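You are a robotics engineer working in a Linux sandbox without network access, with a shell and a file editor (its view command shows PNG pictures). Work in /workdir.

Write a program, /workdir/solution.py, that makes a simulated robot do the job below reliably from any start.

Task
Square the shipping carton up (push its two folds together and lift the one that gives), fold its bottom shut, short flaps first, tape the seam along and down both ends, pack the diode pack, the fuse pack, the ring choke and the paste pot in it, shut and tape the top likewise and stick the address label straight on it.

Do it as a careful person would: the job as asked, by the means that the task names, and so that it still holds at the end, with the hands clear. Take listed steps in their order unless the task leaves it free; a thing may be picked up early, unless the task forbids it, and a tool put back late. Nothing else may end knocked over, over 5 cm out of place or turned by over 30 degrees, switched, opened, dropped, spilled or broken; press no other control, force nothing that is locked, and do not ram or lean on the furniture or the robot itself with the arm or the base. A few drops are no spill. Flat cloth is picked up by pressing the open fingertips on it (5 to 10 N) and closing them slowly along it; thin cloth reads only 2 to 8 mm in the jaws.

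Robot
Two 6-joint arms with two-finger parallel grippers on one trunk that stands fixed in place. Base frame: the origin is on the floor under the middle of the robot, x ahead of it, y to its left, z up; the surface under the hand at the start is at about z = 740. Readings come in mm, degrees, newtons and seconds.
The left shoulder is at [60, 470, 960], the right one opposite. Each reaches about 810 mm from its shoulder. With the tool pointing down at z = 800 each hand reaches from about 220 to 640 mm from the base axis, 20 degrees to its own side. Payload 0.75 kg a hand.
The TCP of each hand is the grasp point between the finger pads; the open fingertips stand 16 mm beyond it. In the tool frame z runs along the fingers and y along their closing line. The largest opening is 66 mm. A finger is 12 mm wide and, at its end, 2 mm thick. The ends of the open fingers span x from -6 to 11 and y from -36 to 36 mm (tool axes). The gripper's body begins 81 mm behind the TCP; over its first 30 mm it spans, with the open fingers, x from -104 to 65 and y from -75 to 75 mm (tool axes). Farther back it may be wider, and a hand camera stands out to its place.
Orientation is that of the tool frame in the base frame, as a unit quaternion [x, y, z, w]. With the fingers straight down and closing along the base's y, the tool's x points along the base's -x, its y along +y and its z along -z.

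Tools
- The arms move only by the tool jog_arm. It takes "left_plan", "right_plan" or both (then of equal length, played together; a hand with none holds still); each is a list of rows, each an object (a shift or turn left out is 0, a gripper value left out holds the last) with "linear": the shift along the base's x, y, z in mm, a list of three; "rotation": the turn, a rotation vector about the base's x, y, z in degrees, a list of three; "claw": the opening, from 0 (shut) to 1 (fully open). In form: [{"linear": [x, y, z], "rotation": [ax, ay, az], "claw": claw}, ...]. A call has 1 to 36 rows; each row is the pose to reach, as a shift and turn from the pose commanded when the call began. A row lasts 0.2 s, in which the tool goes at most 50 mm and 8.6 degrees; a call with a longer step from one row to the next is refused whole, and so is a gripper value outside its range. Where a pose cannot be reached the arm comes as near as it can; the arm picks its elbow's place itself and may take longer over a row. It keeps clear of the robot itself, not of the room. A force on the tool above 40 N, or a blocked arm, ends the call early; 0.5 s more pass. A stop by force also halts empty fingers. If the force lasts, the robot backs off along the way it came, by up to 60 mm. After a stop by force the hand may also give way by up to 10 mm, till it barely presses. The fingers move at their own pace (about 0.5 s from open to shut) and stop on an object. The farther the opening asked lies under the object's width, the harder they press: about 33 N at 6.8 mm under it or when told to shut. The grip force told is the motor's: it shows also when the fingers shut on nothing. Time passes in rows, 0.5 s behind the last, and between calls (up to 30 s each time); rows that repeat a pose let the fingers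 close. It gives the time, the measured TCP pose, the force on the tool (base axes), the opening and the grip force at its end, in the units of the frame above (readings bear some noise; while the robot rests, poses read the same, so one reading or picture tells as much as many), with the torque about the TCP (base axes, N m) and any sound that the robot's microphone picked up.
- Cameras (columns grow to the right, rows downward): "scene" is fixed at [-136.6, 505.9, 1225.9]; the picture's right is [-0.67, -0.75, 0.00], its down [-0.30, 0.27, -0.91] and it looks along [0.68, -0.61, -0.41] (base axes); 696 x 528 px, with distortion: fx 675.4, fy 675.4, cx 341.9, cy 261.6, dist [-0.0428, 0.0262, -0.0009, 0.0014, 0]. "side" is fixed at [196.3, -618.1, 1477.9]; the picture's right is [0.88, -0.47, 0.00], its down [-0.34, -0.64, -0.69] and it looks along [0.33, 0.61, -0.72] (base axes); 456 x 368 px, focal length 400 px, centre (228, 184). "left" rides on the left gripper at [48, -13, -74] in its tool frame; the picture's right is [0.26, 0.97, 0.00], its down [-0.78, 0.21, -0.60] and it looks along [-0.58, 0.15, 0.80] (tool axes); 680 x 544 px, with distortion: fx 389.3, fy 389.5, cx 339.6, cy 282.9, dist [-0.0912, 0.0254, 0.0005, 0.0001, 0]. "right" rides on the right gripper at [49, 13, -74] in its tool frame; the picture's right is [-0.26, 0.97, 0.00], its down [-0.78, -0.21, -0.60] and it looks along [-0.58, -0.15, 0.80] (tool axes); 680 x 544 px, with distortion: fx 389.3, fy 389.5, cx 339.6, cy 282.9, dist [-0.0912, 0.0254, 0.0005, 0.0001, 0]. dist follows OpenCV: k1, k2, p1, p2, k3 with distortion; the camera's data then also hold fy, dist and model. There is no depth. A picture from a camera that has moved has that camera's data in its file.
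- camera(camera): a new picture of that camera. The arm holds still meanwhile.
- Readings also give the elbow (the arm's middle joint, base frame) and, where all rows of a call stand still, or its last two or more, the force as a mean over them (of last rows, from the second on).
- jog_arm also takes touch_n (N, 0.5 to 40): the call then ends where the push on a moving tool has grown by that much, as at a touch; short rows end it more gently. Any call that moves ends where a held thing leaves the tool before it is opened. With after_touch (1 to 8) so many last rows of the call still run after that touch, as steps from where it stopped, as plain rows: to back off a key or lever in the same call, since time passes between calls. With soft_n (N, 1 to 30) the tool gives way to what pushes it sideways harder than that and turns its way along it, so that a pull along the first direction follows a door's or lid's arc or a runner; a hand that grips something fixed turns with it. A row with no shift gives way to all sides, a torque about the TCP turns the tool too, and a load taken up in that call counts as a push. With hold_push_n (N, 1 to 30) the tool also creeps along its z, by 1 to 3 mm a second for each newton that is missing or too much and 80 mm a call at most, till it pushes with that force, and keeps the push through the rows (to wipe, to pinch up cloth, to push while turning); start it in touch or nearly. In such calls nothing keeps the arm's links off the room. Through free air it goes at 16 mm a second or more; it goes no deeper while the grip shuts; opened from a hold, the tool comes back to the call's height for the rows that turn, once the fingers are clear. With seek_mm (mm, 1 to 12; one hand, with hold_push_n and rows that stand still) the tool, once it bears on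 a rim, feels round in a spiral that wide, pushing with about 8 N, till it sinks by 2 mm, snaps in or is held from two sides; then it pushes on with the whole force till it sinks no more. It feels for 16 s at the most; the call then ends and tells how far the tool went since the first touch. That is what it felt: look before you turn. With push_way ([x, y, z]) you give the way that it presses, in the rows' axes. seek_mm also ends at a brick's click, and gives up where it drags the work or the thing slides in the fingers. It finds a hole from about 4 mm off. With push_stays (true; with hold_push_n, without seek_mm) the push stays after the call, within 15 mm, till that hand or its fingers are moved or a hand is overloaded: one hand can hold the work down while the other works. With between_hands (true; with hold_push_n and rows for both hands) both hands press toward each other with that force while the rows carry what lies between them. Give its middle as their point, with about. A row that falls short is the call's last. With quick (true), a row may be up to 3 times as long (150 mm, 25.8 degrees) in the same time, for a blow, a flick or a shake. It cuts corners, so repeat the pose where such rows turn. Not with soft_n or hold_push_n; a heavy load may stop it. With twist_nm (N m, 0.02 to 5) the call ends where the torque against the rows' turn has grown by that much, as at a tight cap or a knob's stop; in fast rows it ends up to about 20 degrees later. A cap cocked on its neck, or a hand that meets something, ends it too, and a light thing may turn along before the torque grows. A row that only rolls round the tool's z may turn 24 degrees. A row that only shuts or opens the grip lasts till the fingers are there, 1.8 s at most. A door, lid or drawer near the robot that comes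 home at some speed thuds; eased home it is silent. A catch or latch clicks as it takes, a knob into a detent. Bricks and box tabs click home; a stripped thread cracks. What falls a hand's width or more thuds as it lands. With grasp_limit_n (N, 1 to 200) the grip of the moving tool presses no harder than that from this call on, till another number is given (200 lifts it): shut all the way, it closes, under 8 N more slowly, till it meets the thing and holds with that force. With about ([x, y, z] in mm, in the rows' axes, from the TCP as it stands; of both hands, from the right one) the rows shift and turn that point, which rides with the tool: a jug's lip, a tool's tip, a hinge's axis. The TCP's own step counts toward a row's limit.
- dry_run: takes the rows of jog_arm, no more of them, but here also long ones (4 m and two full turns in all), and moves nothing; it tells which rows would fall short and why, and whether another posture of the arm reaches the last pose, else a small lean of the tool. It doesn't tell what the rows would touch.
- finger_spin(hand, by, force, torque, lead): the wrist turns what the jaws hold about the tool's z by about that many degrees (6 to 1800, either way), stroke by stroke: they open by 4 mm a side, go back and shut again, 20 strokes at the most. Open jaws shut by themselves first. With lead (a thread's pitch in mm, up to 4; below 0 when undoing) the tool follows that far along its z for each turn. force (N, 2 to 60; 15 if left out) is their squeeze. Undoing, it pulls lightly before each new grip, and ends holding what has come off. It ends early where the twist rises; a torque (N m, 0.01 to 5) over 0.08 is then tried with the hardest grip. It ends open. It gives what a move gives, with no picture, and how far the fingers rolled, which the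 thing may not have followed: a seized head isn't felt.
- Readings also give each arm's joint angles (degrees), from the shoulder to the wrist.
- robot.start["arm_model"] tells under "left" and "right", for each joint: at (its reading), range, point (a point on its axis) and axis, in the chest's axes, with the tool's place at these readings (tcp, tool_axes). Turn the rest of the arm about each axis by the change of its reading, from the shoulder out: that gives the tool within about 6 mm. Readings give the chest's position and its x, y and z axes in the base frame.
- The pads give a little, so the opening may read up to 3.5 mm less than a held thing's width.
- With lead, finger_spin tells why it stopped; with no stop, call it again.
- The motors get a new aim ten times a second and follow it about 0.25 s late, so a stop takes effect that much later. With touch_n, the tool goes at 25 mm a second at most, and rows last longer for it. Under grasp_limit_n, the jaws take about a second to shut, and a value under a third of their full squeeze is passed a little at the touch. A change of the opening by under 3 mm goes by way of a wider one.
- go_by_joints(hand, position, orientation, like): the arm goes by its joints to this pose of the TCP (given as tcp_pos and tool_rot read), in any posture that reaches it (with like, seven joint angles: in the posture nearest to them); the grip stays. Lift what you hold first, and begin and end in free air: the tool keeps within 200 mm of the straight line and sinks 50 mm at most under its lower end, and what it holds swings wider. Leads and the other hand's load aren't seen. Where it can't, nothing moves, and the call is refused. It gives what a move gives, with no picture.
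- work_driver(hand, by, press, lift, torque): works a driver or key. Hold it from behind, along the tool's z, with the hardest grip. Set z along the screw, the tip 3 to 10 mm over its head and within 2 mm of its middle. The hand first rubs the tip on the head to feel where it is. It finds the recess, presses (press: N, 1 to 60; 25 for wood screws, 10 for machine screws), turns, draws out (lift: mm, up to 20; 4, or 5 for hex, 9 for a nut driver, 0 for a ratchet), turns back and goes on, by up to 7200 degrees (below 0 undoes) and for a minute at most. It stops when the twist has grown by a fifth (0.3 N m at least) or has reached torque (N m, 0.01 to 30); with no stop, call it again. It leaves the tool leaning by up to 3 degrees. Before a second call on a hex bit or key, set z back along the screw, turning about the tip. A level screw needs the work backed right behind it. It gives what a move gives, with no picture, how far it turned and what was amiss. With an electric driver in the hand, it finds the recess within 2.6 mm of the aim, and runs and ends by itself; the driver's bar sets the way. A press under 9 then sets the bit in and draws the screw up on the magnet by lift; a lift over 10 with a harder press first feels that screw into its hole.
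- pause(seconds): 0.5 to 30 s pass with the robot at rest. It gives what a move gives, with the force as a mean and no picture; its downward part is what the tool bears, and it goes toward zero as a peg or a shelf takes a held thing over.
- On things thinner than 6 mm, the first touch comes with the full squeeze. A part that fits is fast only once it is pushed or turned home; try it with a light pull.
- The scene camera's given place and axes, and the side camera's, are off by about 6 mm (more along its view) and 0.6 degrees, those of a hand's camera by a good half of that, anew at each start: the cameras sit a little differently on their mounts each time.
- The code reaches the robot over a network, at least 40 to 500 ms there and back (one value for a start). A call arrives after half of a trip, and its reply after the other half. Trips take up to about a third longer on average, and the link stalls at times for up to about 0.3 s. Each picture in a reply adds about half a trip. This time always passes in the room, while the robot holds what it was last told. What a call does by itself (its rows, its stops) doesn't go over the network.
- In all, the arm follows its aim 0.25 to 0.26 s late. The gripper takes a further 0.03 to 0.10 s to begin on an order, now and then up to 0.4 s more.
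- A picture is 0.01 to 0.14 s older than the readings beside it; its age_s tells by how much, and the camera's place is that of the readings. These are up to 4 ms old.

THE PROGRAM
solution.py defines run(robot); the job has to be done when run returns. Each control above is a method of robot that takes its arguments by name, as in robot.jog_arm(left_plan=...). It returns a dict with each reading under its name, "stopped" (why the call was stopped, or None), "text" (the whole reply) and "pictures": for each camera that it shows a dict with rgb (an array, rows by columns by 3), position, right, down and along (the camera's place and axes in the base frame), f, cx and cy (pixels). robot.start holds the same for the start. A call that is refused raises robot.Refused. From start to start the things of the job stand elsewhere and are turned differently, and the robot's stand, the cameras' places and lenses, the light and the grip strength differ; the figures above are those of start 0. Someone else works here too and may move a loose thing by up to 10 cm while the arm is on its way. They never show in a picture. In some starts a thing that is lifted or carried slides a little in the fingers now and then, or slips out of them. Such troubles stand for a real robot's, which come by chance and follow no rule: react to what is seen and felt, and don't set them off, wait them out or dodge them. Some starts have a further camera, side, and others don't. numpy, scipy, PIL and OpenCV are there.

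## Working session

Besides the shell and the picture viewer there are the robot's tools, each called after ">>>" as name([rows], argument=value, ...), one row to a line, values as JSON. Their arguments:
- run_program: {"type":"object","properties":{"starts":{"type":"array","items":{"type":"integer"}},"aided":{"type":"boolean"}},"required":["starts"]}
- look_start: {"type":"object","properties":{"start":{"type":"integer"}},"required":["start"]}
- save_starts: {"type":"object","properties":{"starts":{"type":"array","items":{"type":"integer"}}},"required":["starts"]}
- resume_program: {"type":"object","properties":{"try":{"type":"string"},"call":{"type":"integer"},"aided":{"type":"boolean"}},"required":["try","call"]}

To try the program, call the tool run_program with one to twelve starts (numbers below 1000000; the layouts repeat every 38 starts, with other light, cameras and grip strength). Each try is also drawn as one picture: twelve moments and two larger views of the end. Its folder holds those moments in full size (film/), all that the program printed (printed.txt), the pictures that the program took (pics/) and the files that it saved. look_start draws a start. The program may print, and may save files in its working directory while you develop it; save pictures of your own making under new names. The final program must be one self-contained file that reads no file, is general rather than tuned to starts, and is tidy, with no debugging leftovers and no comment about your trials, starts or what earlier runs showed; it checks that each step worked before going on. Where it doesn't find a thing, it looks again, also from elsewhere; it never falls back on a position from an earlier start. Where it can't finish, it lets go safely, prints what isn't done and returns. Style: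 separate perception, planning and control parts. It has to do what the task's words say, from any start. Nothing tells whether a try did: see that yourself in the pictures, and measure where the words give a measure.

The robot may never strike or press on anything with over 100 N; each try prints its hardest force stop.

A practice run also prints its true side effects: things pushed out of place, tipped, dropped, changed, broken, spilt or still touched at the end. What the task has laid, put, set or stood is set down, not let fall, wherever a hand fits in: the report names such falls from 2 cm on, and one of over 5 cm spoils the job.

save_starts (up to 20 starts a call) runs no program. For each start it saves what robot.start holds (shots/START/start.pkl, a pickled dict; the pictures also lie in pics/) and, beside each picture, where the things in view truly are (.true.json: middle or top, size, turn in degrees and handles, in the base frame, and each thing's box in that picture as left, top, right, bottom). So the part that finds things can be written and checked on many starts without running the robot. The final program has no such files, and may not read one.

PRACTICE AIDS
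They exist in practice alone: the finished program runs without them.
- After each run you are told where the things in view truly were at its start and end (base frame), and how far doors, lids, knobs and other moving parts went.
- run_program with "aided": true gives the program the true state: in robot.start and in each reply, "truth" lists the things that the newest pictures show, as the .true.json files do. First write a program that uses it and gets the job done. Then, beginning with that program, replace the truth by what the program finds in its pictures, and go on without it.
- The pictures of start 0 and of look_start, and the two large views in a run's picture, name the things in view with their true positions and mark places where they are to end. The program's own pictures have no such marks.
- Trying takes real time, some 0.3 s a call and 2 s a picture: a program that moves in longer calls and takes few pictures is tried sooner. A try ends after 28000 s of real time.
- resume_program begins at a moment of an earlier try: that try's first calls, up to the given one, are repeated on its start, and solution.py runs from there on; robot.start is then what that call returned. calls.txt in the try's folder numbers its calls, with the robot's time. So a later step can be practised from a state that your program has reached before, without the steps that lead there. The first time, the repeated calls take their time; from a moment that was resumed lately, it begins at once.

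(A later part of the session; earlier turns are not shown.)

```bash
cd /workdir; cat prog/c_perception.py
```

```text
from b_models import *


# ======================================================================================
# Perception: the hand cameras' pictures, their calibration, and models fitted to colours
# ======================================================================================

FOCAL, CENTRE, PICTURE = 365.0, np.array([340.0, 283.0]), (680, 544)


class View:
    """A hand camera's picture, freed of distortion, with the pixels that the arms may hide."""

    def __init__(self, hand, picture, readings, frame, arms):
        self.hand, self.readings, self.frame = hand, readings, frame
        lens = np.array([[picture['f'], 0, picture['cx']], [0, picture.get('fy', picture['f']), picture['cy']], [0, 0, 1]])
        ideal = np.array([[FOCAL, 0, CENTRE[0]], [0, FOCAL, CENTRE[1]], [0, 0, 1]])
        maps = cv2.initUndistortRectifyMap(lens, np.array(picture.get('dist', np.zeros(5)), float), None, ideal, PICTURE, cv2.CV_32FC1)
        self.rgb = cv2.remap(picture['rgb'], *maps, cv2.INTER_LINEAR, borderMode=cv2.BORDER_REPLICATE)
        hidden = 1 - cv2.remap(np.ones(picture['rgb'].shape[:2], np.uint8), *maps, cv2.INTER_NEAREST)
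        local = apply(inverse(frame), arms[:, :3])
        for centre, radius in zip(local, arms[:, 3]):
            if centre[2] > radius + 25 and np.abs(centre[:2]).max() < 2 * centre[2]:
                pixel = CENTRE + FOCAL * centre[:2] / centre[2]
                size = FOCAL * (radius + 6) * np.linalg.norm(centre) / centre[2] ** 2
                cv2.circle(hidden, tuple(pixel.astype(int)), int(size), 2, -1)
        dark = cv2.dilate((cv2.blur(self.rgb, (3, 3)).max(-1) < 75).astype(np.uint8), np.ones((5, 5), np.uint8))
        self.seen = (hidden == 0) | ((hidden == 2) & (dark == 0))
        red, green, blue = cv2.split(np.log(cv2.GaussianBlur(self.rgb, (0, 0), 0.7).astype(np.float32) + 4))
        self.tints, self.light = np.dstack([red - green, blue - green]), green

    def balance(self, table_tint):
        """From here on colours and brightness are told against the bench mat's."""
        self.tints -= table_tint
        mat = self.seen & (self.like((0, 0), 0.08) > 0.5)
        self.light -= np.percentile(self.light[mat], 60) if mat.sum() > 2000 else 5.0
        return self

    def like(self, tint, radius):
        """For each pixel, from 0 to 1, whether it has that tint."""
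        distance = np.hypot(self.tints[..., 0] - tint[0], self.tints[..., 1] - tint[1])
        return np.clip(0.5 + 2 * (1 - distance / radius), 0, 1)

    def above(self, light):
        return np.clip(0.5 + (self.light - light) / 0.2, 0, 1)

    def project(self, points):
        local = (np.asarray(points, float) - self.frame[:3, 3]) @ self.frame[:3, :3]
        return CENTRE + FOCAL * local[..., :2] / np.maximum(local[..., 2:], 20)

    def rays(self, pixels):
        flat = (np.asarray(pixels, float) - CENTRE) / FOCAL
        rays = np.concatenate([flat, np.ones(flat.shape[:-1] + (1,))], -1) @ self.frame[:3, :3].T
        return rays / np.linalg.norm(rays, axis=-1, keepdims=True)


def find_tracks(views):
    """Spots that several pictures show. For each sighting: the spot's number, the view's, and the pixel."""
    sift, matcher = cv2.SIFT_create(1200, contrastThreshold=0.025, enable_precise_upscale=True), cv2.BFMatcher()
    pixels, looks = [], []
    for view in views:
        mask = cv2.erode(view.seen.astype(np.uint8), np.ones((15, 15), np.uint8))
        spots, described = sift.detectAndCompute(cv2.cvtColor(view.rgb, cv2.COLOR_RGB2GRAY), mask)
        pixels.append(np.array([spot.pt for spot in spots]).reshape(-1, 2))
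        looks.append(np.sqrt(described / described.sum(1, keepdims=True)) if len(spots) > 10 else None)
    starts = np.cumsum([0] + [len(found) for found in pixels])
    pairs = []
    for a, b in itertools.combinations([k for k, look in enumerate(looks) if look is not None], 2):
        matches = np.array([(best.queryIdx, best.trainIdx) for best, second in matcher.knnMatch(looks[a], looks[b], 2)
                            if best.distance < 0.78 * second.distance], int).reshape(-1, 2)
        normal = np.cross(views[a].rays(pixels[a][matches[:, 0]]), unit(views[b].frame[:3, 3] - views[a].frame[:3, 3]))
        matches = matches[np.abs((normal * views[b].rays(pixels[b][matches[:, 1]])).sum(1)) < sin(14)]
        if len(matches) >= 12:
            _, agree = cv2.findEssentialMat(pixels[a][matches[:, 0]], pixels[b][matches[:, 1]], FOCAL, tuple(CENTRE),
                                            cv2.USAC_ACCURATE, 0.999, 1.2)
            if agree is not None and agree.sum() >= 11:
                pairs.append(matches[agree[:, 0] > 0] + starts[[a, b]])
    if not pairs:
        raise Trouble('the pictures share no features')
    pairs = np.vstack(pairs)
    _, spot = connected_components(coo_matrix((np.ones(len(pairs)), pairs.T), (starts[-1],) * 2), directed=False)
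    owner = np.repeat(np.arange(len(views)), np.diff(starts))
    single = np.unique(np.column_stack([spot, owner]), axis=0, return_index=True)[1]
    kept = single[np.bincount(spot[single])[spot[single]] >= 3]
    return np.unique(spot[kept], return_inverse=True)[1], owner[kept], np.vstack(pixels)[kept]


def calibrate(views):
    """Adjusts each arm's joint offsets and camera mount until all the pictures agree.

    Returns offsets and mount by hand, the spots that were found, and the error left in the angles.
    """
    spot, owner, pixels = find_tracks(views)
    count = spot.max() + 1
    prior = np.tile((0.5, 0.5, 0.5, 3, 3, 3, 0.35, 0.35, 0.35, 2.5, 2.5, 2.5), 2) ** -2.0
    values = np.zeros((2, 12))

    def summed(terms):
        total = np.zeros((count,) + terms.shape[1:])
        np.add.at(total, spot, terms)
        return total

    def result():
        return {hand: (row[:6].copy(), MOUNT[hand] @ pose(from_rotvec(row[6:9]), row[9:])) for hand, row in zip(HANDS, values)}

    rays = np.array([views[k].rays(pixel) for k, pixel in zip(owner, pixels)])
    across = np.eye(3) - rays[:, :, None] * rays[:, None, :]
    origins = np.array([view.frame[:3, 3] for view in views])[owner] + 400 * rays
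    across += 0.002 * np.eye(3)
    points = np.linalg.solve(summed(across), summed(across @ origins[..., None]))[..., 0]
    for width in (40, 25, 16, 10, 6, 4, 3, 2, 1.5, 1, 1, 0.8, 0.8, 0.8):
        errors, by_point, by_value = np.zeros((len(spot), 2)), np.zeros((len(spot), 2, 3)), np.zeros((len(spot), 2, 24))
        for k, view in enumerate(views):
            offsets, mount = result()[view.hand]
            view.frame = forward(view.hand, view.readings + offsets) @ mount
            mine, rotation = owner == k, view.frame[:3, :3]
            seen = points[spot[mine]]
            errors[mine] = pixels[mine] - view.project(seen)
            local = apply(inverse(view.frame), seen)
            depth = np.maximum(local[:, 2], 50)[:, None, None]
            by_point[mine] = FOCAL / depth * (rotation.T[:2] - local[:, :2, None] / depth * rotation[:, 2])
            pivots, axes, _ = joint_axes(view.hand, view.readings + offsets)
            pivots, axes = np.vstack([pivots] + [view.frame[:3, 3]] * 3), np.vstack([axes, rotation.T])
            motion = np.concatenate([np.radians(np.cross(axes, seen[:, None] - pivots)),
                                     np.broadcast_to(rotation.T, (len(seen), 3, 3))], 1)
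            first = 12 * HANDS.index(view.hand)
            by_value[mine, :, first:first + 12] = -by_point[mine] @ motion.transpose(0, 2, 1)
        misses = np.linalg.norm(errors, axis=1)
        weights = (1 / (width * (1 + (misses / width) ** 2)) ** 2)[:, None, None]
        point_rows, value_rows = (np.swapaxes(by * weights, 1, 2) for by in (by_point, by_value))
        loose = np.linalg.inv(summed(point_rows @ by_point) + 1e-6 * np.eye(3))
        coupling, pull = summed(value_rows @ by_point), summed(point_rows @ errors[..., None])
        normal = (value_rows @ by_value).sum(0) - (coupling @ loose @ coupling.transpose(0, 2, 1)).sum(0) + np.diag(prior)
        step = np.linalg.solve(normal, (value_rows @ errors[..., None]).sum(0)[:, 0]
                               - (coupling @ loose @ pull).sum(0)[:, 0] - prior * values.ravel())
        values += step.reshape(2, 12)
        points += (loose @ (pull - coupling.transpose(0, 2, 1) @ step[:, None]))[..., 0].clip(-60, 60)
    doubt = np.sqrt(np.diag(np.linalg.inv(normal))).reshape(2, 12)[:, :6].max()
    return result(), points[summed(1.0 * (misses < 1.2)) >= 3], doubt if np.mean(misses < 1.2) > 0.6 else np.inf


def table_tint(views):
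    tints = np.vstack([view.tints[view.seen & (view.light > 4)][::11] for view in views])
    greenness = -tints[:, 0] - 0.3 * tints[:, 1]
    return np.median(tints[(greenness > np.percentile(greenness, 92) - 0.08)], axis=0)


def find_card(spots, table):
    """A block for the leaning instruction card, from the spots that lie in its plane."""
    spots = spots[(spots[:, 2] > table + 25) & (np.abs(spots[:, 0] - 760) < 200)]
    rng = np.random.default_rng(0)
    trials = [(a, unit(np.cross(b - a, c - a) + 1e-9)) for a, b, c in rng.choice(spots, (300, 3))]
    members = [np.abs((spots - point) @ normal) < 3 for point, normal in trials if 0.3 < abs(normal[2]) < 0.7]
    printed = spots[max(members, key=np.sum)]
    normal = np.linalg.svd(printed - printed.mean(0), full_matrices=False)[2][2]
    frame = pose(axes_from(normal * np.sign(normal[2]), Z), printed.mean(0))
    across = np.percentile(apply(inverse(frame), printed)[:, 1], (0.5, 99.5))
    foot = (table - frame[2, 3]) / frame[2, 0]
    spare = max((420 - np.ptp(across)) / 2, 0) + 15
    return [block(frame, (foot - 20, across[0] - spare, -40), (foot + 305, across[1] + spare, 0))]


# Each colour function tells for each pixel whether it speaks for the thing (1) or against it (-1).
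BOARD_TINT, TAPE_TINT, RED_TINT, GREY_TINT = (0.39, -0.27), (0.62, -0.74), (1.2, -0.03), (0.16, 0.1)


def board_colour(view):
    unsure = np.maximum(view.like(TAPE_TINT, 0.35), view.like(RED_TINT, 0.5))
    return np.minimum(2 * view.like(BOARD_TINT, 0.23) - 1 + unsure, 1) * view.above(-1.6)


def red_colour(view):
    return 2 * view.like(RED_TINT, 0.6) * view.above(-2.2) - 1


def paper(view):
    return view.like((0.2, 0.05), 0.13) * view.above(0.12)


def label_colour(view):
    return 2 * cv2.morphologyEx(paper(view), cv2.MORPH_CLOSE, np.ones((7, 7), np.uint8)) - 1


def dark_colour(view):
    return view.like(GREY_TINT, 0.11) * (1 - view.above(-0.3)) - view.like((0, 0), 0.09)


def bench_colour(view):
    unsure = np.maximum.reduce([view.like(BOARD_TINT, 0.15), view.like(TAPE_TINT, 0.35), view.like(RED_TINT, 0.6)])
    return 2 * view.like((0, 0), 0.1) * view.above(-1) - 1 + unsure


def tape_colour(view):
    return 2 * view.like(TAPE_TINT, 0.3) - 1


def pack_colour(tint):
    def colour(view):
        own = view.like(tint, 0.62) * view.above(-2.2)
        close = cv2.dilate(cv2.erode(own, np.ones((3, 3), np.uint8)), np.ones((45, 45), np.uint8))
        printed = np.maximum(own, paper(view) * close)
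        return 2 * cv2.morphologyEx(printed, cv2.MORPH_CLOSE, np.ones((7, 7), np.uint8)) - 1
    return colour


def choke_colour(view):
    wire = view.like((0.62, -1.15), 0.55) * view.above(-2)
    return 2 * cv2.morphologyEx(wire, cv2.MORPH_CLOSE, np.ones((7, 7), np.uint8)) - 1


def pot_colour(view):
    return 2 * view.like(GREY_TINT, 0.1) * view.above(-0.55) - 1


def disc(centre, radius, heights):
    return np.array([(centre[0] + radius * cos(a), centre[1] + radius * sin(a), z) for a in range(0, 360, 20) for z in heights])


def brick(low, high):
    return corners(block(WORLD, low, high))


@dataclass
class Looks:
    """How a rigid thing shows: its colour, convex parts in its frame, and the height of its outline."""
    colour: object
    parts: list
    height: float
    period: int = 360
    good_fit: float = 0.5

    @property
    def centre(self):
        return np.append(np.mean([part[:, :2].mean(0) for part in self.parts], axis=0), 0)

    def centred(self):
        return replace(self, parts=[part - self.centre for part in self.parts])


def pack_looks(name, tint):
    return Looks(pack_colour(tint), [corners(standing(WORLD, GOODS[name]))], GOODS[name][2] * 0.7, 180)


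LOOKS = {'diode pack': pack_looks('diode pack', (-0.6, 0.75)), 'fuse pack': pack_looks('fuse pack', (1.15, -0.85)),
         'ring choke': Looks(choke_colour, [np.vstack([disc((0, 0), 23, (6, 16)), disc((0, 0), 18, (0, 22))])], 14, 10),
         'paste pot': Looks(pot_colour, [disc((0, 0), 23, (8, 30))], 25, 10),
         'label': Looks(label_colour, [corners(standing(WORLD, np.append(LABEL_SIZE, 0.3)))], 0, 180),
         'tray': Looks(dark_colour, [corners(standing(WORLD, TRAY_SIZE))], 8, 180),
         'gun': Looks(red_colour, [disc((-107, 59), 36.7, (23.5,)), brick((-296, 22, -14), (-167, 42, 13))], 15),
         'flat carton': Looks(board_colour, [corners(solid) for solid in flat_carton(WORLD).blocks()], 6, 180)}


def cover(view, parts):
    """A window of the picture and the mask, in it, of the convex parts."""
    outlines = [view.project(part) for part in parts]
    spread = np.vstack(outlines)
    low = np.clip(spread.min(0) - 12, 0, np.subtract(PICTURE, 1)).astype(int)
    high = np.clip(spread.max(0) + 12, low + 1, PICTURE).astype(int)
    mask = np.zeros((high - low)[::-1], np.uint8)
    for outline in outlines:
        cv2.fillConvexPoly(mask, cv2.convexHull(((outline - low) * 8).astype(np.int32)), 1, cv2.LINE_8, 3)
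    return np.s_[low[1]:high[1], low[0]:high[0]], mask


def fit(views, colour, shape, steps, rounds=6):
    """The values, sought from zero on, at which the parts shape(values) cover the colour best.

    Also returns how well they do: the agreement just inside and outside the outline, from -1 to 1.
    """
    maps = [(colour(view) * view.seen).astype(np.float32) for view in views]

    def score(values):
        parts = shape(values)
        covers = [cover(view, parts) for view in views]
        return sum(cv2.mean(votes[window], mask)[0] * cv2.countNonZero(mask) for votes, (window, mask) in zip(maps, covers))

    values, steps = np.zeros(len(steps)), np.array(steps, float)
    best = score(values)
    for _ in range(rounds):
        for _ in range(8):
            start = values
            for step in np.diag(steps)[steps > 0]:
                for trial in (values + step, values - step):
                    if (found := score(trial)) > best:
                        values, best = trial, found
                        break
            if values is start:
                break
            if (found := score(2 * values - start)) > best:
                values, best = 2 * values - start, found
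        steps /= 2
    inside, outside = [], []
    for view, votes in zip(views, maps):
        window, mask = cover(view, shape(values))
        rim, seen = np.ones((11, 11), np.uint8), view.seen[window]
        inside.append(votes[window][seen & (mask > cv2.erode(mask, rim))])
        outside.append(votes[window][seen & (mask < cv2.dilate(mask, rim))])
    inside, outside = np.concatenate(inside), np.concatenate(outside)
    return values, (inside.mean() - outside.mean()) / 2 if min(len(inside), len(outside)) > 250 else -1.0


def nudged(frame, values):
    """The frame shifted along x and y, turned about the vertical, and raised."""
    return pose(rot_z(values[2]) @ frame[:3, :3], frame[:3, 3] + (values[0], values[1], values[3] if len(values) > 3 else 0))


def search(views, looks, near, reach, swing):
    """The likeliest place within reach and swing of the frame near, from a map as seen from above."""
    cell, size = 4.0, max(np.abs(np.vstack(looks.parts)[:, :2]).max() * 1.42, 30) + 16
    half, border = int(size / cell), int((reach + size) / cell) + 1
    grid = np.arange(-border, border + 1) * cell
    plane = near[:3, 3] + np.dstack([*np.meshgrid(grid, grid), np.full((len(grid),) * 2, looks.height)])
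    votes = counts = 0
    for view in views:
        pixels = view.project(plane).astype(np.float32)
        votes = votes + cv2.remap((looks.colour(view) * view.seen).astype(np.float32), pixels, None, cv2.INTER_LINEAR)
        counts = counts + cv2.remap(view.seen.astype(np.float32), pixels, None, cv2.INTER_LINEAR)
    above = (votes / (counts + 0.3)).astype(np.float32)
    found = []
    for turned in np.arange(-min(swing, looks.period / 2), min(swing, looks.period / 2 - 1) + 1, 10):
        mask = np.zeros((2 * half + 1,) * 2, np.uint8)
        for part in looks.parts:
            outline = (part @ (rot_z(turned) @ near[:3, :3]).T)[:, :2] / cell + half
            cv2.fillConvexPoly(mask, cv2.convexHull(outline.round().astype(np.int32)), 1)
        rim = cv2.dilate(mask, np.ones((7, 7), np.uint8)) - mask
        match = cv2.matchTemplate(above, (mask / mask.sum() - 0.7 * rim / rim.sum()).astype(np.float32), cv2.TM_CCORR)
        _, best, _, corner = cv2.minMaxLoc(match)
        found.append((best, *(np.array(corner) + half - border) * cell, turned))
    return nudged(near, max(found)[1:])


def locate(views, name, near, reach=130, swing=180, rise=0):
    """The frame of a rigid thing and how well it fits; with rise its height is measured too."""
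    if not views:
        return near, -1.0
    looks, centre = LOOKS[name].centred(), pose(None, LOOKS[name].centre)
    start = search(views, looks, near @ centre, reach, swing) if reach else near @ centre
    values, quality = fit(views, looks.colour, lambda v: [apply(nudged(start, v), part) for part in looks.parts],
                          (6, 6, 4 * (looks.period > 10), rise), 5)
    return nudged(start, values) @ inverse(centre), quality


def giving_way(views, middle):
    """The flat carton's frame with x toward the fold that gives: the slots of its upper side lie nearer the other."""
    def light(along):
        slot = [(along, side * across, 11) for side in (-1, 1) for across in range(55, 111, 2)]
        lines = [np.concatenate([seen_values(view, view.light, apply(middle, np.add(slot, shift * X))) for view in views])
                 for shift in range(-6, 7)]
        return min(line.mean() if len(line) > 10 else np.nan for line in lines)
    return middle @ flat_pose(0, 0, 0, 180) if light(30) < light(-30) - 0.25 else middle


def locate_carton(views, carton, skew=False, flaps=()):
    """The carton as the views show it, and how well it fits; its skew and the named up flaps are measured too."""
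    def changed(start, values):
        return replace(start, frame=nudged(start.frame, values[:3]), skew=float(np.clip(start.skew + values[3], 2, 135)),
                       up=tuple(np.clip(start.up + values[4:], -60, 92).tolist()))

    def fitted(start, steps, rounds):
        values, quality = fit(views, board_colour, lambda v: [corners(solid) for solid in changed(start, v).blocks()], steps, rounds)
        return changed(start, values), quality

    rough, _ = fitted(carton, (32, 32, 8, 0, 0, 0, 0, 0), 3)
    return fitted(rough, (4, 4, 2, 8 * skew, *(16 * (k in flaps) for k in range(4))), 5)


def disagreement(view, carton):
    """The share of the carton's image, and of the cardboard in view, in which the two do not match."""
    window, part = cover(view, [corners(solid) for solid in carton.blocks()])
    mask, margin = np.zeros(PICTURE[::-1], np.uint8), np.ones((25, 25), np.uint8)
    mask[window] = part
    votes = board_colour(view) * view.seen
    wrong = ((votes < -0.5) & (cv2.erode(mask, margin) > 0)) | ((votes > 0.5) & (cv2.dilate(mask, margin) == 0))
    return wrong.sum() / (((mask > 0) & view.seen).sum() + 20000)


def find_edge(views, table):
    """A frame on the bench's near edge, with x pointing inward."""
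    ends = np.array([(280, -650, table), (280, 250, table)])

    def parts(values):
        edge = ends + np.outer((values[0] + values[1], values[0] - values[1]), X)
        return [np.array([point + depth * X for point in pair for depth in (0, 330 - point[0])])
                for pair in itertools.pairwise(np.linspace(*edge, 7))]

    values, _ = fit(views, bench_colour, parts, (16, 8), 4)
    return flat_pose(280 + values[0], -200, table, atan2(values[1], 450))


def seen_values(view, image, points):
    """The image's values at those of the points that the view sees."""
    pixels = view.project(points).round().astype(int)
    columns, rows = pixels[((pixels >= 0) & (pixels < PICTURE)).all(1)].T
    return image[rows, columns][view.seen[rows, columns]]


def share_of(views, colour, points):
    """In what share of the points, as far as the views see them, the colour shows."""
    votes = np.concatenate([seen_values(view, colour(view), points) for view in views])
    return np.mean(votes > 0) if len(votes) > len(points) / 4 else np.nan
```

```bash
cd /workdir; cat prog/d_planning.py prog/e_control.py
```

```text
from b_models import *


# ======================================================================================
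# Planning: clearances, free ways, and the choice among ways to hold the hand
# ======================================================================================

JOINT_WEIGHT = np.array([1.5, 1.5, 1.2, 0.5, 0.6, 0.3])
AMPLE = 20.0           # a margin beyond which one way is as safe as another
STANDOFF, SPREAD = 45.0, 52.0
FREE_ELBOW, LOADED_ELBOW = 48.0, 62.0    # a straighter arm reads its own weight as an overload


def block_gaps(centres, radii, blocks):
    """For each posture the least distance between its balls and the blocks."""
    least = np.full(centres.shape[:-2], np.inf)
    if centres.size == 0:
        return least
    cloud = centres.reshape(-1, 3)
    low, high = cloud.min(0) - 120, cloud.max(0) + 120
    for frame, half in blocks:
        reach = np.abs(frame[:3, :3]) @ half
        if (frame[:3, 3] - reach < high).all() and (frame[:3, 3] + reach > low).all():
            beyond = np.abs((centres - frame[:3, 3]) @ frame[:3, :3]) - half
            outside = np.maximum(beyond, 0)
            distance = np.sqrt(np.einsum('...i,...i', outside, outside))
            least = np.minimum(least, (np.where(distance > 0, distance, -5) - radii).min(-1))
    return least


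def ball_gaps(centres, radii, others, other_radii):
    """For each posture the least distance between its balls and some other balls."""
    square = (centres ** 2).sum(-1)[..., None] + (others ** 2).sum(-1) - 2 * centres @ others.T
    return ((np.sqrt(np.maximum(square, 0)) - other_radii).min(-1) - radii).min(-1)


def joint_margin(joints, elbow=FREE_ELBOW):
    """How far each posture keeps from the joints' ends, the wrist's singularity and a straight elbow."""
    low = JOINT_LOW + (0, 0, elbow - 12, 0, 6, 0)
    return np.nan_to_num(np.minimum(joints - low, JOINT_HIGH - joints).min(-1) - 5, nan=-99)


@dataclass
class Reach:
    """What a hand has to keep clear of along a row of poses.

    The whole hand clears the blocks; only its body clears those of near, which holds a list of
    blocks for each pose; other holds the other arm's balls for each pose.
    """
    hand: str
    blocks: list
    near: list = None
    gap: float = 0
    load: np.ndarray = field(default_factory=lambda: NO_BALLS)
    elbow: float = FREE_ELBOW
    other: list = None

    def margins(self, ways, steps=None):
        """The least margin, in mm or degrees, of each of several equally long rows of tool poses."""
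        joints = postures(self.hand, np.array(ways))
        margin = joint_margin(joints, self.elbow).min(-1)
        margin[np.nan_to_num(np.abs(np.diff(joints, axis=1))).max((1, 2), initial=0) > 150] = -99
        chosen = np.flatnonzero(margin > -10)
        front = np.vstack([finger_balls(round(self.gap)), self.load])
        for column, step in enumerate(steps or range(joints.shape[1])):
            centres, radii = arm_balls(self.hand, joints[chosen, column], np.vstack([front, body_balls(self.hand)]))
            gaps = block_gaps(centres, radii, self.blocks)
            if self.near:
                gaps = np.minimum(gaps, block_gaps(centres[:, len(front):], radii[len(front):], self.near[step]))
            if self.other:
                gaps = np.minimum(gaps, ball_gaps(centres, radii, *self.other[step]))
            margin[chosen] = np.minimum(margin[chosen], gaps)
            chosen = chosen[margin[chosen] > -10]
        return margin

    def best(self, tool, samples, options, standoff=0):
        """Of the options, each a cost and a value, the one whose poses tool(value, *sample) leave most margin.

        The hand comes in and leaves along its fingers by standoff. Returns the margin less the
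        cost, and the function tool with that value filled in.
        """
        steps = [0, *range(len(samples)), len(samples) - 1]
        backs = np.zeros((len(steps), 1))
        backs[[0, -1]] = standoff
        kept = slice(None) if standoff else slice(1, -1)
        best, options = (-np.inf, -np.inf, None), sorted(options, key=lambda option: option[0])
        for first in range(0, len(options), 24):
            costs, values = zip(*options[first:first + 24])
            if AMPLE - costs[0] <= best[0]:
                break
            ways = np.array([[tool(value, *sample) for sample in samples] for value in values])[:, steps]
            ways[..., :3, 3] -= backs * ways[..., :3, 2]
            margins = self.margins(ways[:, kept], steps[kept])
            scores = np.where(margins < 0, margins - 10, np.maximum(np.minimum(margins, AMPLE) - costs, margins / 10))
            pick = int(np.argmax(scores + margins / 100))
            best = max(best, (scores[pick], margins[pick], values[pick]), key=lambda found: found[:2])
        return best[0], functools.partial(tool, best[2])


def free_way(hand, start, goal, tool_balls, blocks, other, rng, berth=20.0):
    """Postures to pass through from start to goal; the berth shrinks only where an end lies closer."""
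    def gaps(joints):
        centres, radii = arm_balls(hand, joints, tool_balls)
        return np.minimum(block_gaps(centres, radii, blocks), ball_gaps(centres, radii, *other))

    def span(difference):
        return np.linalg.norm(difference * JOINT_WEIGHT, axis=-1)

    ends = np.array([start, goal])
    end_gaps = gaps(ends)

    def clear(a, b):
        joints = np.linspace(a, b, int(span(b - a) / 2) + 2)[1:]
        needed = np.minimum(berth, (end_gaps - 1 + 1.5 * span(joints[:, None] - ends)).min(1))
        return gaps(joints) > needed

    def grow(tree, toward):
        """Extends the tree; tells whether it grew and whether it got there."""
        nearest = int(np.argmin(span(np.array([node for node, _ in tree]) - toward)))
        node = tree[nearest][0]
        free = clear(node, toward)
        count = len(free) if free.all() else int(np.argmin(free)) - 1
        if count > 0:
            tree.append((node + (toward - node) * count / len(free), nearest))
        return count > 0, count == len(free)

    def to_root(tree):
        index, nodes = len(tree) - 1, []
        while index is not None:
            node, index = tree[index]
            nodes.append(node)
        return nodes

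    def shortened(way):
        for _ in range(40):
            along = np.append(0, np.cumsum(span(np.diff(way, axis=0))))
            cut = np.sort(rng.uniform(-0.15, 1.15, 2).clip(0, 1)) * along[-1]
            a, b = np.array([np.interp(cut, along, joint) for joint in way.T]).T
            if ((along > cut[0]) & (along < cut[1])).any() and clear(a, b).all():
                way = np.vstack([way[along < cut[0]], a, b, way[along > cut[1]]])
        return way

    if clear(start, goal).all():
        return ends
    trees = ([(start, None)], [(goal, None)])
    low = np.maximum(ends.min(0) - (25, 55, 10, 50, 50, 50), JOINT_LOW + (10, 10, 50, 10, 16, 10))
    high = np.minimum(ends.max(0) + (25, 10, 45, 50, 50, 50), JOINT_HIGH - 10)
    for attempt in range(600):
        first, second = trees[attempt % 2], trees[1 - attempt % 2]
        if grow(first, low + rng.random(6) * (high - low))[0] and grow(second, first[-1][0])[1]:
            return shortened(np.array(to_root(trees[0])[::-1] + to_root(trees[1])[1:]))
    raise Trouble(f'no free way for the {hand} arm')


def joint_rows(hand, way):
    """The way cut into postures that lie one row apart."""
    rows = []
    for a, b in zip(way, way[1:]):
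        for count in itertools.count(max(int(np.abs(b - a).max() / 10), 1)):
            part = np.linspace(a, b, count + 1)
            tools = [forward(hand, joints) for joints in part]
            if (np.max([apart(p, q) for p, q in zip(tools, tools[1:])], axis=0) < (30, 6.5)).all():
                break
        rows += list(part[1:])
    return rows
from c_perception import *
from d_stages import *


# ======================================================================================
# Control: soft joints, so each aim is offset by sag, friction and the push that is wanted
# ======================================================================================

SAG = np.array([0, 0.13, 0.12, 0.7, 0.3, 0])        # degrees for each N m of the arm's own weight
LAG = np.array([0.12, 0.7, 0.42, 0.15, 0.2, 0.1])   # degrees by which friction holds a joint back
GIVE = np.array([0.7, 0.13, 0.12, 0.7, 0.3, 6])     # degrees for each N m from outside
ROWS_A_CALL = 36


class Stopped(Trouble):
    """The robot ended a move early."""


def own_weight(hand, joints):
    """The torques that gravity puts on the joints."""
    points, axes, tcp = joint_axes(hand, joints)
    middles = ((points[1] + points[2]) / 2, (points[2] + points[3]) / 2, points[3] + 70 * unit(tcp - points[3]))
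    torques = np.zeros(6)
    for middle, mass, carriers in zip(middles, (0.8, 0.9, 0.8), (2, 3, 6)):
        moments = np.cross(middle - points[:carriers], -9.81e-3 * mass * Z)
        torques[:carriers] += (axes[:carriers] * moments).sum(1)
    return torques


def wrench(force=(0, 0, 0), moment=(0, 0, 0)):
    return np.append(force, moment).astype(float)


class Arm:
    """One arm's calibration, readings and aim. Joint angles are true ones: readings plus offsets."""

    def __init__(self, hand, reply):
        self.hand = hand
        self.offsets, self.mount, self.tint = np.zeros(6), MOUNT[hand], None
        self.release()
        self.read(reply)
        self.opening = self.gap
        self.let_be()

    def read(self, reply):
        """Takes the readings in; the pose, which is told more finely, refines the joint angles."""
        hand = self.hand
        joints = np.delete(np.array(reply[hand + '_joint angles'], float), 2)
        tool = forward(hand, joints)
        rotation = Rotation.from_quat(reply[hand + '_tool_rot']).as_matrix() @ tool[:3, :3].T
        error = np.append((reply[hand + '_tcp_pos'] - tool[:3, 3]) / 1000, np.radians(to_rotvec(rotation)))
        motion = jacobian(hand, joints)
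        weighted = motion.T * np.repeat((5.0, 0.35), 3) ** 2
        self.readings = joints + np.degrees(np.linalg.solve(weighted @ motion + np.eye(6), weighted @ error))
        self.gap = reply[hand + '_finger_gap']
        self.force, self.moment = np.array(reply[hand + '_ft_force']), np.array(reply[hand + '_moment'])

    @property
    def joints(self):
        return self.readings + self.offsets

    @property
    def tool(self):
        return forward(self.hand, self.joints)

    @property
    def goal(self):
        return forward(self.hand, self.target)

    @property
    def camera(self):
        return self.tool @ self.mount

    def tool_balls(self, gap=None):
        return np.vstack([finger_balls(round(self.opening if gap is None else gap)), self.load, body_balls(self.hand)])

    def balls(self):
        return arm_balls(self.hand, self.target, self.tool_balls())

    def aim(self, joints, slack, push):
        """The pose to command so that the arm rests in this posture and pushes as wanted."""
        joints = joints - self.offsets
        return forward(self.hand, joints - SAG * own_weight(self.hand, joints) + LAG * slack
                       + GIVE * (jacobian(self.hand, joints).T @ push))

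    def let_be(self):
        """Takes the place where the arm is as its aim, as the robot does after a stop."""
        self.target, self.slack, self.push = self.joints, np.zeros(6), wrench()
        self.command = self.aim(self.joints, self.slack, self.push)

    def observe(self, gain):
        """Corrects the idea of the commanded pose by where the free arm has come to rest."""
        self.command = blend(self.command, self.aim(self.joints, self.slack, self.push), gain)

    def hold(self, name, grip):
        self.held, self.load = (name, grip), load_balls(name, grip)

    def release(self):
        self.held, self.load = None, NO_BALLS

    def recalibrate(self, offsets, mount, tint):
        self.target = self.target + offsets - self.offsets
        self.offsets, self.mount, self.tint = offsets, mount, tint


def holds(arm):
    """Whether the jaws stand as far apart as the held thing is thick; a label is too thin to tell."""
    name = arm.held[0]
    return name == 'label' or arm.gap > (GOODS[name][2] - 8 if name in GOODS else 9)


class Rig:
    """Both arms and the cameras."""

    def __init__(self, robot, scene):
        self.robot, self.scene = robot, scene
        self.arms = {hand: Arm(hand, robot.start) for hand in HANDS}
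        self.heard = ''
        self.rng = np.random.default_rng(0)

    def __getitem__(self, hand):
        return self.arms[hand]

    def take(self, reply):
        if 'left_tcp_pos' in reply:
            for arm in self.arms.values():
                arm.read(reply)
        self.heard += ''.join(line for line in reply['text'].splitlines() if line.startswith('heard'))
        return reply

    def play(self, rows, gaps=None, pushes=None):
        """Plays postures for one or both hands, while the pushes go over to the new ones."""
        gaps, pushes = gaps or {}, pushes or {}
        count = max(map(len, rows.values()))
        steps = {}
        for hand, way in rows.items():
            arm = self[hand]
            arm.opening = gaps.get(hand, arm.opening)
            last, slack, steps[hand] = arm.target, arm.slack, []
            wanted = np.append(pushes.get(hand, arm.push), np.zeros(3))[:6]
            for joints, push in zip(list(way) + [way[-1]] * (count - len(way)), np.linspace(arm.push, wanted, count + 1)[1:]):
                slack, last = np.clip(slack + (joints - last) / 0.12, -1, 1), joints
                steps[hand].append((joints, slack, push, arm.aim(joints, slack, push)))
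        for first in range(0, count, ROWS_A_CALL):
            plans = {}
            for hand in rows:
                arm, part = self[hand], steps[hand][first:first + ROWS_A_CALL]
                claw = {'claw': min(gaps[hand] / FULL_GAP, 1.0)} if hand in gaps else {}
                plans[hand + '_plan'] = [dict(linear=(aim[:3, 3] - arm.command[:3, 3]).tolist(), **claw,
                                              rotation=to_rotvec(aim[:3, :3] @ arm.command[:3, :3].T).tolist())
                                         for *_, aim in part]
            reply = self.take(self.robot.jog_arm(**plans))
            for hand in rows:
                arm = self[hand]
                arm.target, arm.slack, arm.push, arm.command = steps[hand][first:first + ROWS_A_CALL][-1]
            if reply['stopped'] or 'out of reach' in reply['text']:
                for hand in HANDS if reply['stopped'] else rows:
                    self[hand].let_be()
                raise Stopped(reply['stopped'] or 'out of reach')

    def move(self, step=20, turning=6, hold=0, gaps=None, pushes=None, **goals):
        """Straight moves through a pose or a list of poses for each hand, in step with each other."""
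        goals = {hand: way if isinstance(way, list) else [way] for hand, way in goals.items()}
        legs = max(map(len, goals.values()))
        goals = {hand: [self[hand].goal] + way + way[-1:] * (legs - len(way)) for hand, way in goals.items()}
        tools = {hand: [] for hand in goals}
        for leg in range(legs):
            spans = np.array([apart(way[leg], way[leg + 1]) for way in goals.values()]) / (step, turning)
            count = max(int(np.ceil(spans.max() - 0.01)), 1)
            for hand, way in goals.items():
                tools[hand] += [blend(way[leg], way[leg + 1], k / count) for k in range(1, count + 1)]
        rows = {hand: postures(hand, way + way[-1:] * hold) for hand, way in tools.items()}
        for hand, way in rows.items():
            if not np.abs(np.diff(np.vstack([self[hand].target, way]), axis=0)).max() < 90:
                raise Trouble(f'the {hand} arm cannot follow a straight way')
        self.play(rows, gaps, pushes)

    def stay(self, rows, gaps=None, pushes=None):
        """Changes openings or pushes on the spot."""
        self.play({hand: [self[hand].target] * rows for hand in {*(gaps or ()), *(pushes or ())}}, gaps, pushes)

    def travel(self, hand, goal, gap=None, spared=(), hold=0):
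        """Goes through free air to a pose or a posture."""
        arm = self[hand]
        goal = np.asarray(goal, float) if np.ndim(goal) == 1 else postures(hand, goal)
        if not np.isfinite(goal).all():
            raise Trouble(f'a pose is out of the {hand} arm\'s reach')
        balls = arm.tool_balls(None if gap is None else max(gap, arm.opening))
        way = free_way(hand, arm.target, goal, balls, self.scene.blocks(*spared), self[OTHER[hand]].balls(), self.rng)
        self.play({hand: joint_rows(hand, way) + [goal] * hold}, None if gap is None else {hand: gap})
        arm.observe(0.4)

    def settle(self, *hands, within=1.5, tries=3):
        """Brings free hands closer to their goals."""
        for _ in range(tries):
            rows = {}
            for hand in hands:
                arm = self[hand]
                distance, angle = apart(arm.tool, arm.goal)
                if distance > within or angle > 0.8:
                    arm.observe(1)
                    rows[hand], arm.target = [arm.target] * 2, arm.joints
            if not rows:
                return
            self.play(rows)

    def feel_down(self, *hands):
        """Lowers the hands until something holds each of them back."""
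        for _ in range(7):
            sinking = [hand for hand in hands if (self[hand].tool - self[hand].goal)[2, 3] < 3.5]
            if not sinking:
                return
            self.move(step=3, hold=2, **{hand: shifted(self[hand].goal, -4 * Z) for hand in sinking})
        raise Trouble('the fingertips do not meet the bench')

    def wait(self, seconds):
        self.take(self.robot.pause(seconds=seconds))

    def picture(self, hand):
        picture = self.take(self.robot.camera(camera=hand))['pictures'][hand]
        balls = [np.column_stack(arm_balls(arm.hand, arm.joints, arm.tool_balls(arm.gap))) for arm in self.arms.values()]
        view = View(hand, picture, self[hand].readings, self[hand].camera, np.vstack(balls))
        return view if self[hand].tint is None else view.balance(self[hand].tint)
```

```bash
cd /workdir; sed -n 1,330p prog/d_stages.py
```

```text
from d_planning import *


# ======================================================================================
# Planning of the steps: where the carton is to stand, and how each hand meets it
# ======================================================================================

ENOUGH = 12.0
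ROLLS = tuple(range(-180, 180, 30))
TIP = np.array([(x, y, 16.0) for x in (-2, 8) for y in (-2, 2)])
SHANK = np.array([(x, y, 0.0) for x in (-6, 11) for y in (-8, 8)])


@dataclass
class Plan:
    """For each hand a function that gives its pose, and how safe the whole is; below 0 it is not."""
    score: float
    tools: dict

    def poses(self, *sample):
        return {hand: tool(*sample) for hand, tool in self.tools.items()}

    def ways(self, samples):
        return {hand: [tool(*sample) for sample in samples] for hand, tool in self.tools.items()}


@dataclass
class Wish:
    """One hand's part in a step: its pose as tool(value, *sample), and the values to choose from."""
    hand: str
    tool: object
    options: list
    gap: float = 0
    elbow: float = FREE_ELBOW
    load: np.ndarray = field(default_factory=lambda: NO_BALLS)
    standoff: float = STANDOFF


def plan_hands(scene, samples, cartons, *wishes, touched=('carton', 'table')):
    """Chooses for one hand after the other. cartons holds the carton's state at each sample, or is None."""
    fixed = scene.only(*(name for name in touched if name != 'carton' and name not in scene.goods))
    near = [fixed + (carton.blocks() if carton else []) for carton in cartons or [None] * len(samples)]
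    plan, other = Plan(AMPLE, {}), None
    for wish in wishes:
        reach = Reach(wish.hand, scene.blocks(*touched), near, wish.gap, wish.load, wish.elbow, other)
        score, plan.tools[wish.hand] = reach.best(wish.tool, samples, wish.options, wish.standoff)
        plan.score = min(plan.score, score)
        if score < -20:
            break
        balls = np.vstack([finger_balls(round(wish.gap)), wish.load, body_balls(wish.hand)])
        other = [arm_balls(wish.hand, joints, balls) for joints in postures(wish.hand, plan.ways(samples)[wish.hand])]
    return plan


@functools.cache
def stances(azimuths, leans, rolls=ROLLS):
    """Tool axes to choose from, each with a cost; the first azimuth and the first lean cost nothing."""
    return [(abs(azimuth - azimuths[0]) / 20 + abs(lean - leans[0]) / 6, leaning(azimuth, lean, roll))
            for azimuth in azimuths for lean in leans for roll in rolls]


def lowest(tool):
    return apply(tool, TIP)[:, 2].min()


def toward_shoulder(hand, point):
    return atan2(*(SHOULDER[hand] - point)[1::-1])


def clearance(scene, cartons):
    """The least distance between the carton, in any of these states, and the other things or the bench's edge."""
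    points = np.array([carton.points() for carton in cartons])
    gaps = block_gaps(points, 0, scene.blocks('carton', 'table', 'stand'))
    inward = (points - scene.edge[:3, 3]) @ scene.edge[:3, 0]
    return np.minimum(gaps, np.where(points[..., 2] < scene.table + 5, inward + 15, np.inf).min(1))


def passage(scene, way):
    """The clearance along a way; as much as is lacking at its start is forgiven until it has left there."""
    gaps = clearance(scene, way)
    return (gaps + max(ENOUGH - gaps[0], 0) * np.linspace(1.5, 0, len(way)).clip(0, 1)).min()


def slides(start, goal):
    """Ways over the bench: shifting and turning at once, shifting first, or turning first."""
    swing, shift = wrap(yaw_of(goal.frame) - yaw_of(start.frame)), goal.middle - start.middle
    even = np.linspace(0, 1, 7)
    early, late = (2 * even).clip(0, 1), (2 * even - 1).clip(0, 1)
    return [[start.moved(along * shift, around * swing) for along, around in zip(*shares)]
            for shares in ((even, even), (early, late), (late, early))]


def best_slide(scene, start, goal):
    best = (-np.inf, None)
    for way in slides(start, goal):
        if best[0] < ENOUGH:
            best = max(best, (passage(scene, way), way), key=lambda pair: pair[0])
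    return best


def best_place(carton, seeds, scores, moving=4.0):
    """Where the least of scores(carton there) is highest; any move from the present place has a cost.

    seeds are rows of x, y and yaw for the carton's middle. Returns that score and the carton there.
    """
    here = np.append(carton.middle[:2], yaw_of(carton.frame))
    best = {'value': -np.inf}

    def consider(place):
        change = place - here
        there = carton.moved(np.append(change[:2], 0), change[2]) if change.any() else carton
        cost = moving * change.any() + np.hypot(*change[:2]) / 150 + abs(change[2]) / 60
        score = ENOUGH
        for part in itertools.chain([ENOUGH], scores(there)):
            score = min(score, part)
            value = score - cost - 30 * (score < 0)
            if value <= best['value']:
                return False
        best.update(value=value, score=score, carton=there, place=place)
        return True

    for place in [here] + [np.array(seed, float) for seed in seeds]:
        consider(place)
    for size in (1, 0.5):
        steps = size * np.vstack([np.diag((24, 24, 10)), np.diag((-24, -24, -10))])
        for _ in range(6):
            if not any(consider(best['place'] + step) for step in steps):
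                break
    return best['score'], best['carton']


def grid(xs, ys, yaws):
    return list(itertools.product(xs, ys, yaws))


def plan_look(scene, hand, mount, other, point, azimuth, elevation, distance):
    """A pose from which the hand's camera sees the point, from about that side, above its fingers."""
    def tool(value):
        swing, rise, far, roll = value
        ray = -(heading(azimuth + swing) * cos(elevation + rise) + Z * sin(elevation + rise))
        camera = axes_from(ray, np.cross(ray, heading(azimuth + swing) - Z)) @ rot_z(roll) @ rot_x(-15)
        return pose(camera, point - ray * distance * far) @ inverse(mount)

    options = [(abs(swing) / 8 + abs(rise) / 4 + abs(far - 1) * 20 + abs(roll) / 40, (swing, rise, far, roll))
               for swing in (-50, -25, 0, 25, 50) for rise in (-24, -12, 0, 12) for far in (0.8, 1, 1.3, 1.7)
               for roll in (-90, -45, 0, 45, 90, 180)]
    score, tool = Reach(hand, scene.blocks(), gap=FULL_GAP, other=[other]).best(tool, [()], options)
    return Plan(score, {hand: tool})


def plan_retreat(scene, hand, tool, gap, load, other):
    """A pose a little farther from everything, or None if the hand is clear."""
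    reach = Reach(hand, scene.blocks(), gap=gap, load=load, other=[other] * 2)
    if reach.margins([[tool]])[0] > ENOUGH:
        return None
    away = unit((tool[:3, 3] - (scene.carton.middle if scene.carton else SHOULDER[OTHER[hand]])) * (1, 1, 0) + 1e-6)
    goals = [shifted(tool, 45 * unit(way)) for way in (-tool[:3, 2], Z - tool[:3, 2], Z, away + Z, away)]
    margins = reach.margins([[goal] for goal in goals]) + reach.margins([[blend(tool, goal, 0.4)] for goal in goals])
    return goals[int(np.argmax(margins + (4, 3, 4, 0, 0)))] if margins.max() > -60 else None


# ---- Squaring up. In the carton's footing the left fold lies at x = -100 and the right one at +240.

def plan_drag(scene, way, hands):
    """Fingertips that press on the flat carton and take it along."""
    def wish(hand):
        along = 40 if len(hands) == 1 else {'left': -75, 'right': 150}[hand]
        azimuth = toward_shoulder(hand, apply(way[0].footing(), along * X))

        def tool(stance, carton):
            return touching(rot_z(azimuth) @ stance, apply(carton.footing(), (along, 0, 10)), Z)
        return Wish(hand, tool, stances((0, -30, 30), (15, 30, 42, 52), (-180, -90, 0, 90)))
    return plan_hands(scene, [(carton,) for carton in way[::2]], None, *map(wish, hands))


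def leading(stance):
    """The fingertip's corner that leads along -x, and its height above the lowest one."""
    corners_ = TIP @ stance.T
    index = np.argmin(corners_[:, 0] - 1e-3 * corners_[:, 2])
    return TIP[index], corners_[index, 2] - corners_[:, 2].min()


@functools.cache
def fold_stances(hand):
    """The folds lock unless a corner of the fingertip meets them at the height of the hinge."""
    leans, rises = {'left': ((24, 32, 40), (2.6, 4.8)), 'right': ((19, 25, 32), (0, 6))}[hand]
    return [(cost, stance) for cost, stance in stances((0, -20, 20, -40, 40), leans)
            if (SHANK @ stance.T)[:, 0].min() > (TIP @ stance.T)[:, 0].min() + 1 and rises[0] <= leading(stance)[1] <= rises[1]]


def plan_opening(scene, carton):
    """The left fingertip rests on the bench at its fold; the right one follows the fold that rises."""
    footing = carton.footing()

    def left(stance, skew, out):
        corner, rise = leading(stance)
        return footing @ with_tip_at(rot_z(180) @ stance, np.array([-LENGTH / 2 - out, 0, rise]), corner)

    def right(stance, skew, out):
        fold = np.array([LENGTH / 2 + WIDTH * cos(skew) + out, 0, BOARD + 0.8 + WIDTH * sin(skew)])
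        return footing @ with_tip_at(stance, fold, leading(stance)[0])

    samples = [(FLAT, 12), (FLAT, -5), (30, -5), (60, -5), (20, 20)]
    return plan_hands(scene, samples, [replace(carton, skew=skew) for skew, _ in samples],
                      Wish('left', left, fold_stances('left'), elbow=LOADED_ELBOW, standoff=30),
                      Wish('right', right, fold_stances('right'), standoff=30))


def plan_overbend(scene, carton):
    """The left fingertip pins a flap of the lowest wall; the right one leads the right wall past the square."""
    footing = carton.footing()

    def left(value, angle, radius, off):
        stance, along = value
        return footing @ touching(stance, np.array([along, -106, BOARD]), Z)

    def right(stance, angle, radius, off):
        outward, normal = np.array([cos(angle), 0, sin(angle)]), np.array([sin(angle), 0, -cos(angle)])
        point = np.array([LENGTH / 2, -15, BOARD]) + radius * outward + off * normal
        return footing @ with_tip_at(stance, point, leading(stance)[0])

    pins = [(cost + (40 - along) / 15, (stance, along)) for along in (40, 5, -30)
            for cost, stance in stances((-115, -135), (52, 45, 58), (-90, -60, -30, 0, 30, 60, 90))]
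    samples = [(10, 165, BOARD), (30, 133, 17), (60, 133, 7), (90, 133, BOARD), (135, 133, BOARD), (60, 150, 30)]
    return plan_hands(scene, samples, [replace(carton, skew=skew) for skew in (21, 35, 62, 90, 135, 90)],
                      Wish('left', left, pins), Wish('right', right, fold_stances('right'), standoff=30))


def squaring_scores(scene, carton):
    yield clearance(scene, [replace(carton, skew=skew) for skew in (FLAT, 90, 135)]).min()
    yield plan_opening(scene, carton).score
    yield plan_overbend(scene, carton).score
    yield plan_carry(scene, replace(carton, skew=90), stood_up(scene, carton)).score


# ---- Moving the squared carton

def stood_up(scene, carton):
    """The squared carton after a quarter turn that brings its near flaps up."""
    return Carton(flat_pose(*carton.frame[:3, 3], yaw_of(carton.frame))).on(scene.table)


def squeeze_frame(carton):
    """In the carton's frame: x toward the wall for the right hand and z up. Also half the width there."""
    rotation = carton.frame[:3, :3]
    axis = int(abs(rotation[1, 1]) > 0.6 * abs(rotation[1, 0]) and abs(rotation[2, 1]) < 0.5)
    normal = -np.sign(rotation[1, axis]) * np.eye(3)[axis]
    balance = 15 * ((carton.up == UPRIGHT) - (carton.down == UPRIGHT))
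    return pose(axes_from(rotation[2].round(), normal), balance * Z), OUTER[axis]


def carry_way(scene, start, goal):
    """The carton lifted, rolled about the line between the hands, and set down."""
    grip, _ = squeeze_frame(start)
    first, last = start.frame @ grip, goal.frame @ grip
    swing, roll = wrap(yaw_of(last) - yaw_of(first)), atan2(last[2, 1], last[2, 2])
    frames = [pose(rot_z(yaw_of(first) + share * swing) @ rot_x(share * roll), (1 - share) * first[:3, 3] + share * last[:3, 3])
              for share in np.linspace(0, 1, 13)]
    return [start] + [start.at(frame @ inverse(grip)).on(scene.table + 8 * (abs(roll) > 1) + 1) for frame in frames] + [goal]


def plan_carry(scene, start, goal):
    """The left fingertip is a pivot on one wall; the right hand, spread on the other, turns the carton."""
    grip, half = squeeze_frame(start)
    way = carry_way(scene, start, goal)
    roll = atan2(*(goal.frame @ grip)[2, 1:3])

    def left(value, carton, out):
        held = carton.frame @ grip
        follows, stance = value
        level = rot_z(yaw_of(held if follows else start.frame @ grip))
        return touching(level @ stance, apply(held, -(half + out) * X), -held[:3, 0])

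    def right(stance, carton, out):
        return carton.frame @ grip @ touching(stance, (half + out) * X, X, SPREAD)

    turning = abs(wrap(yaw_of(goal.frame @ grip) - yaw_of(start.frame @ grip))) > 15
    pivots = [(cost, (follows, stance)) for follows in ((1, 0) if turning else (1,))
              for cost, stance in stances((180, 160, 200, 140, 220), (45, 35, 55, 65), (-180, -120, -60, 0, 60, 120))]
    spreads = [(cost + abs(tilt) / 20, rot_x(tilt - roll / 2) @ stance) for tilt in (0, -15, 15, -30, 30)
               for cost, stance in stances((0,), (55, 45, 65, 35), (180, 0))]
    cartons = [way[k] for k in (0, 0, 4, 7, 10, -1, -1)]
    plan = plan_hands(scene, list(zip(cartons, (20, 0, 0, 0, 0, 0, 20))), cartons,
                      Wish('left', left, pivots, standoff=30), Wish('right', right, spreads, SPREAD, standoff=30))
    return Plan(min(plan.score, passage(scene, way[1::2])), plan.tools)


def plan_tumble(scene, carton):
    """Where the carton is to be after the next quarter turn that brings its shut end down."""
    def scores(there):
        yield plan_carry(scene, carton, there).score
        if carton.standing:
            yield plan_carry(scene, there, tumbled(there, way)).score

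    def tumbled(start, angle):
        return start.at(start.frame @ pose(rot_y(angle))).on(scene.table)

    found = []
    for way in (90, -90):
        if tumbled(carton, way).frame[2, 2] < 0.5:
            found.append(best_place(tumbled(carton, way), (), scores, 0))
    return max(found, key=lambda pair: pair[0])[1]


def plan_pinch(scene, way):
    """The right hand holds an upright long flap and draws the carton along the way."""
    def tool(value, carton):
        side, stance = value
        return carton.frame @ pose(stance, (0, side * (WIDTH + BOARD) / 2, LONG_HINGE + FLAP - 15))

    options = [(cost, (side, stance)) for side in (-1, 1) for azimuth in (0, 180)
               for cost, stance in stances((azimuth,), (0, 20, 35), (0, 180))]
    return plan_hands(scene, [(carton,) for carton in way], way, Wish('right', tool, options, 30))


def reaching_scores(scene, start, goal):
    """How safely the carton gets from one place to another."""
    if goal is not start and start.pinchable:
        score, way = best_slide(scene, start, goal)
        yield score
        yield plan_pinch(scene, way).score
    elif goal is not start and start.skew > 45:
        yield plan_carry(scene, start, goal).score
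    elif goal is not start:
        yield best_slide(scene, start, goal)[0]


# ---- Folding. Flap 0 or 3 is the right hand's, flap 1 or 2 the left's.

SHORT_FLAP, LONG_FLAP = {'right': 0, 'left': 1}, {'right': 3, 'left': 2}
```

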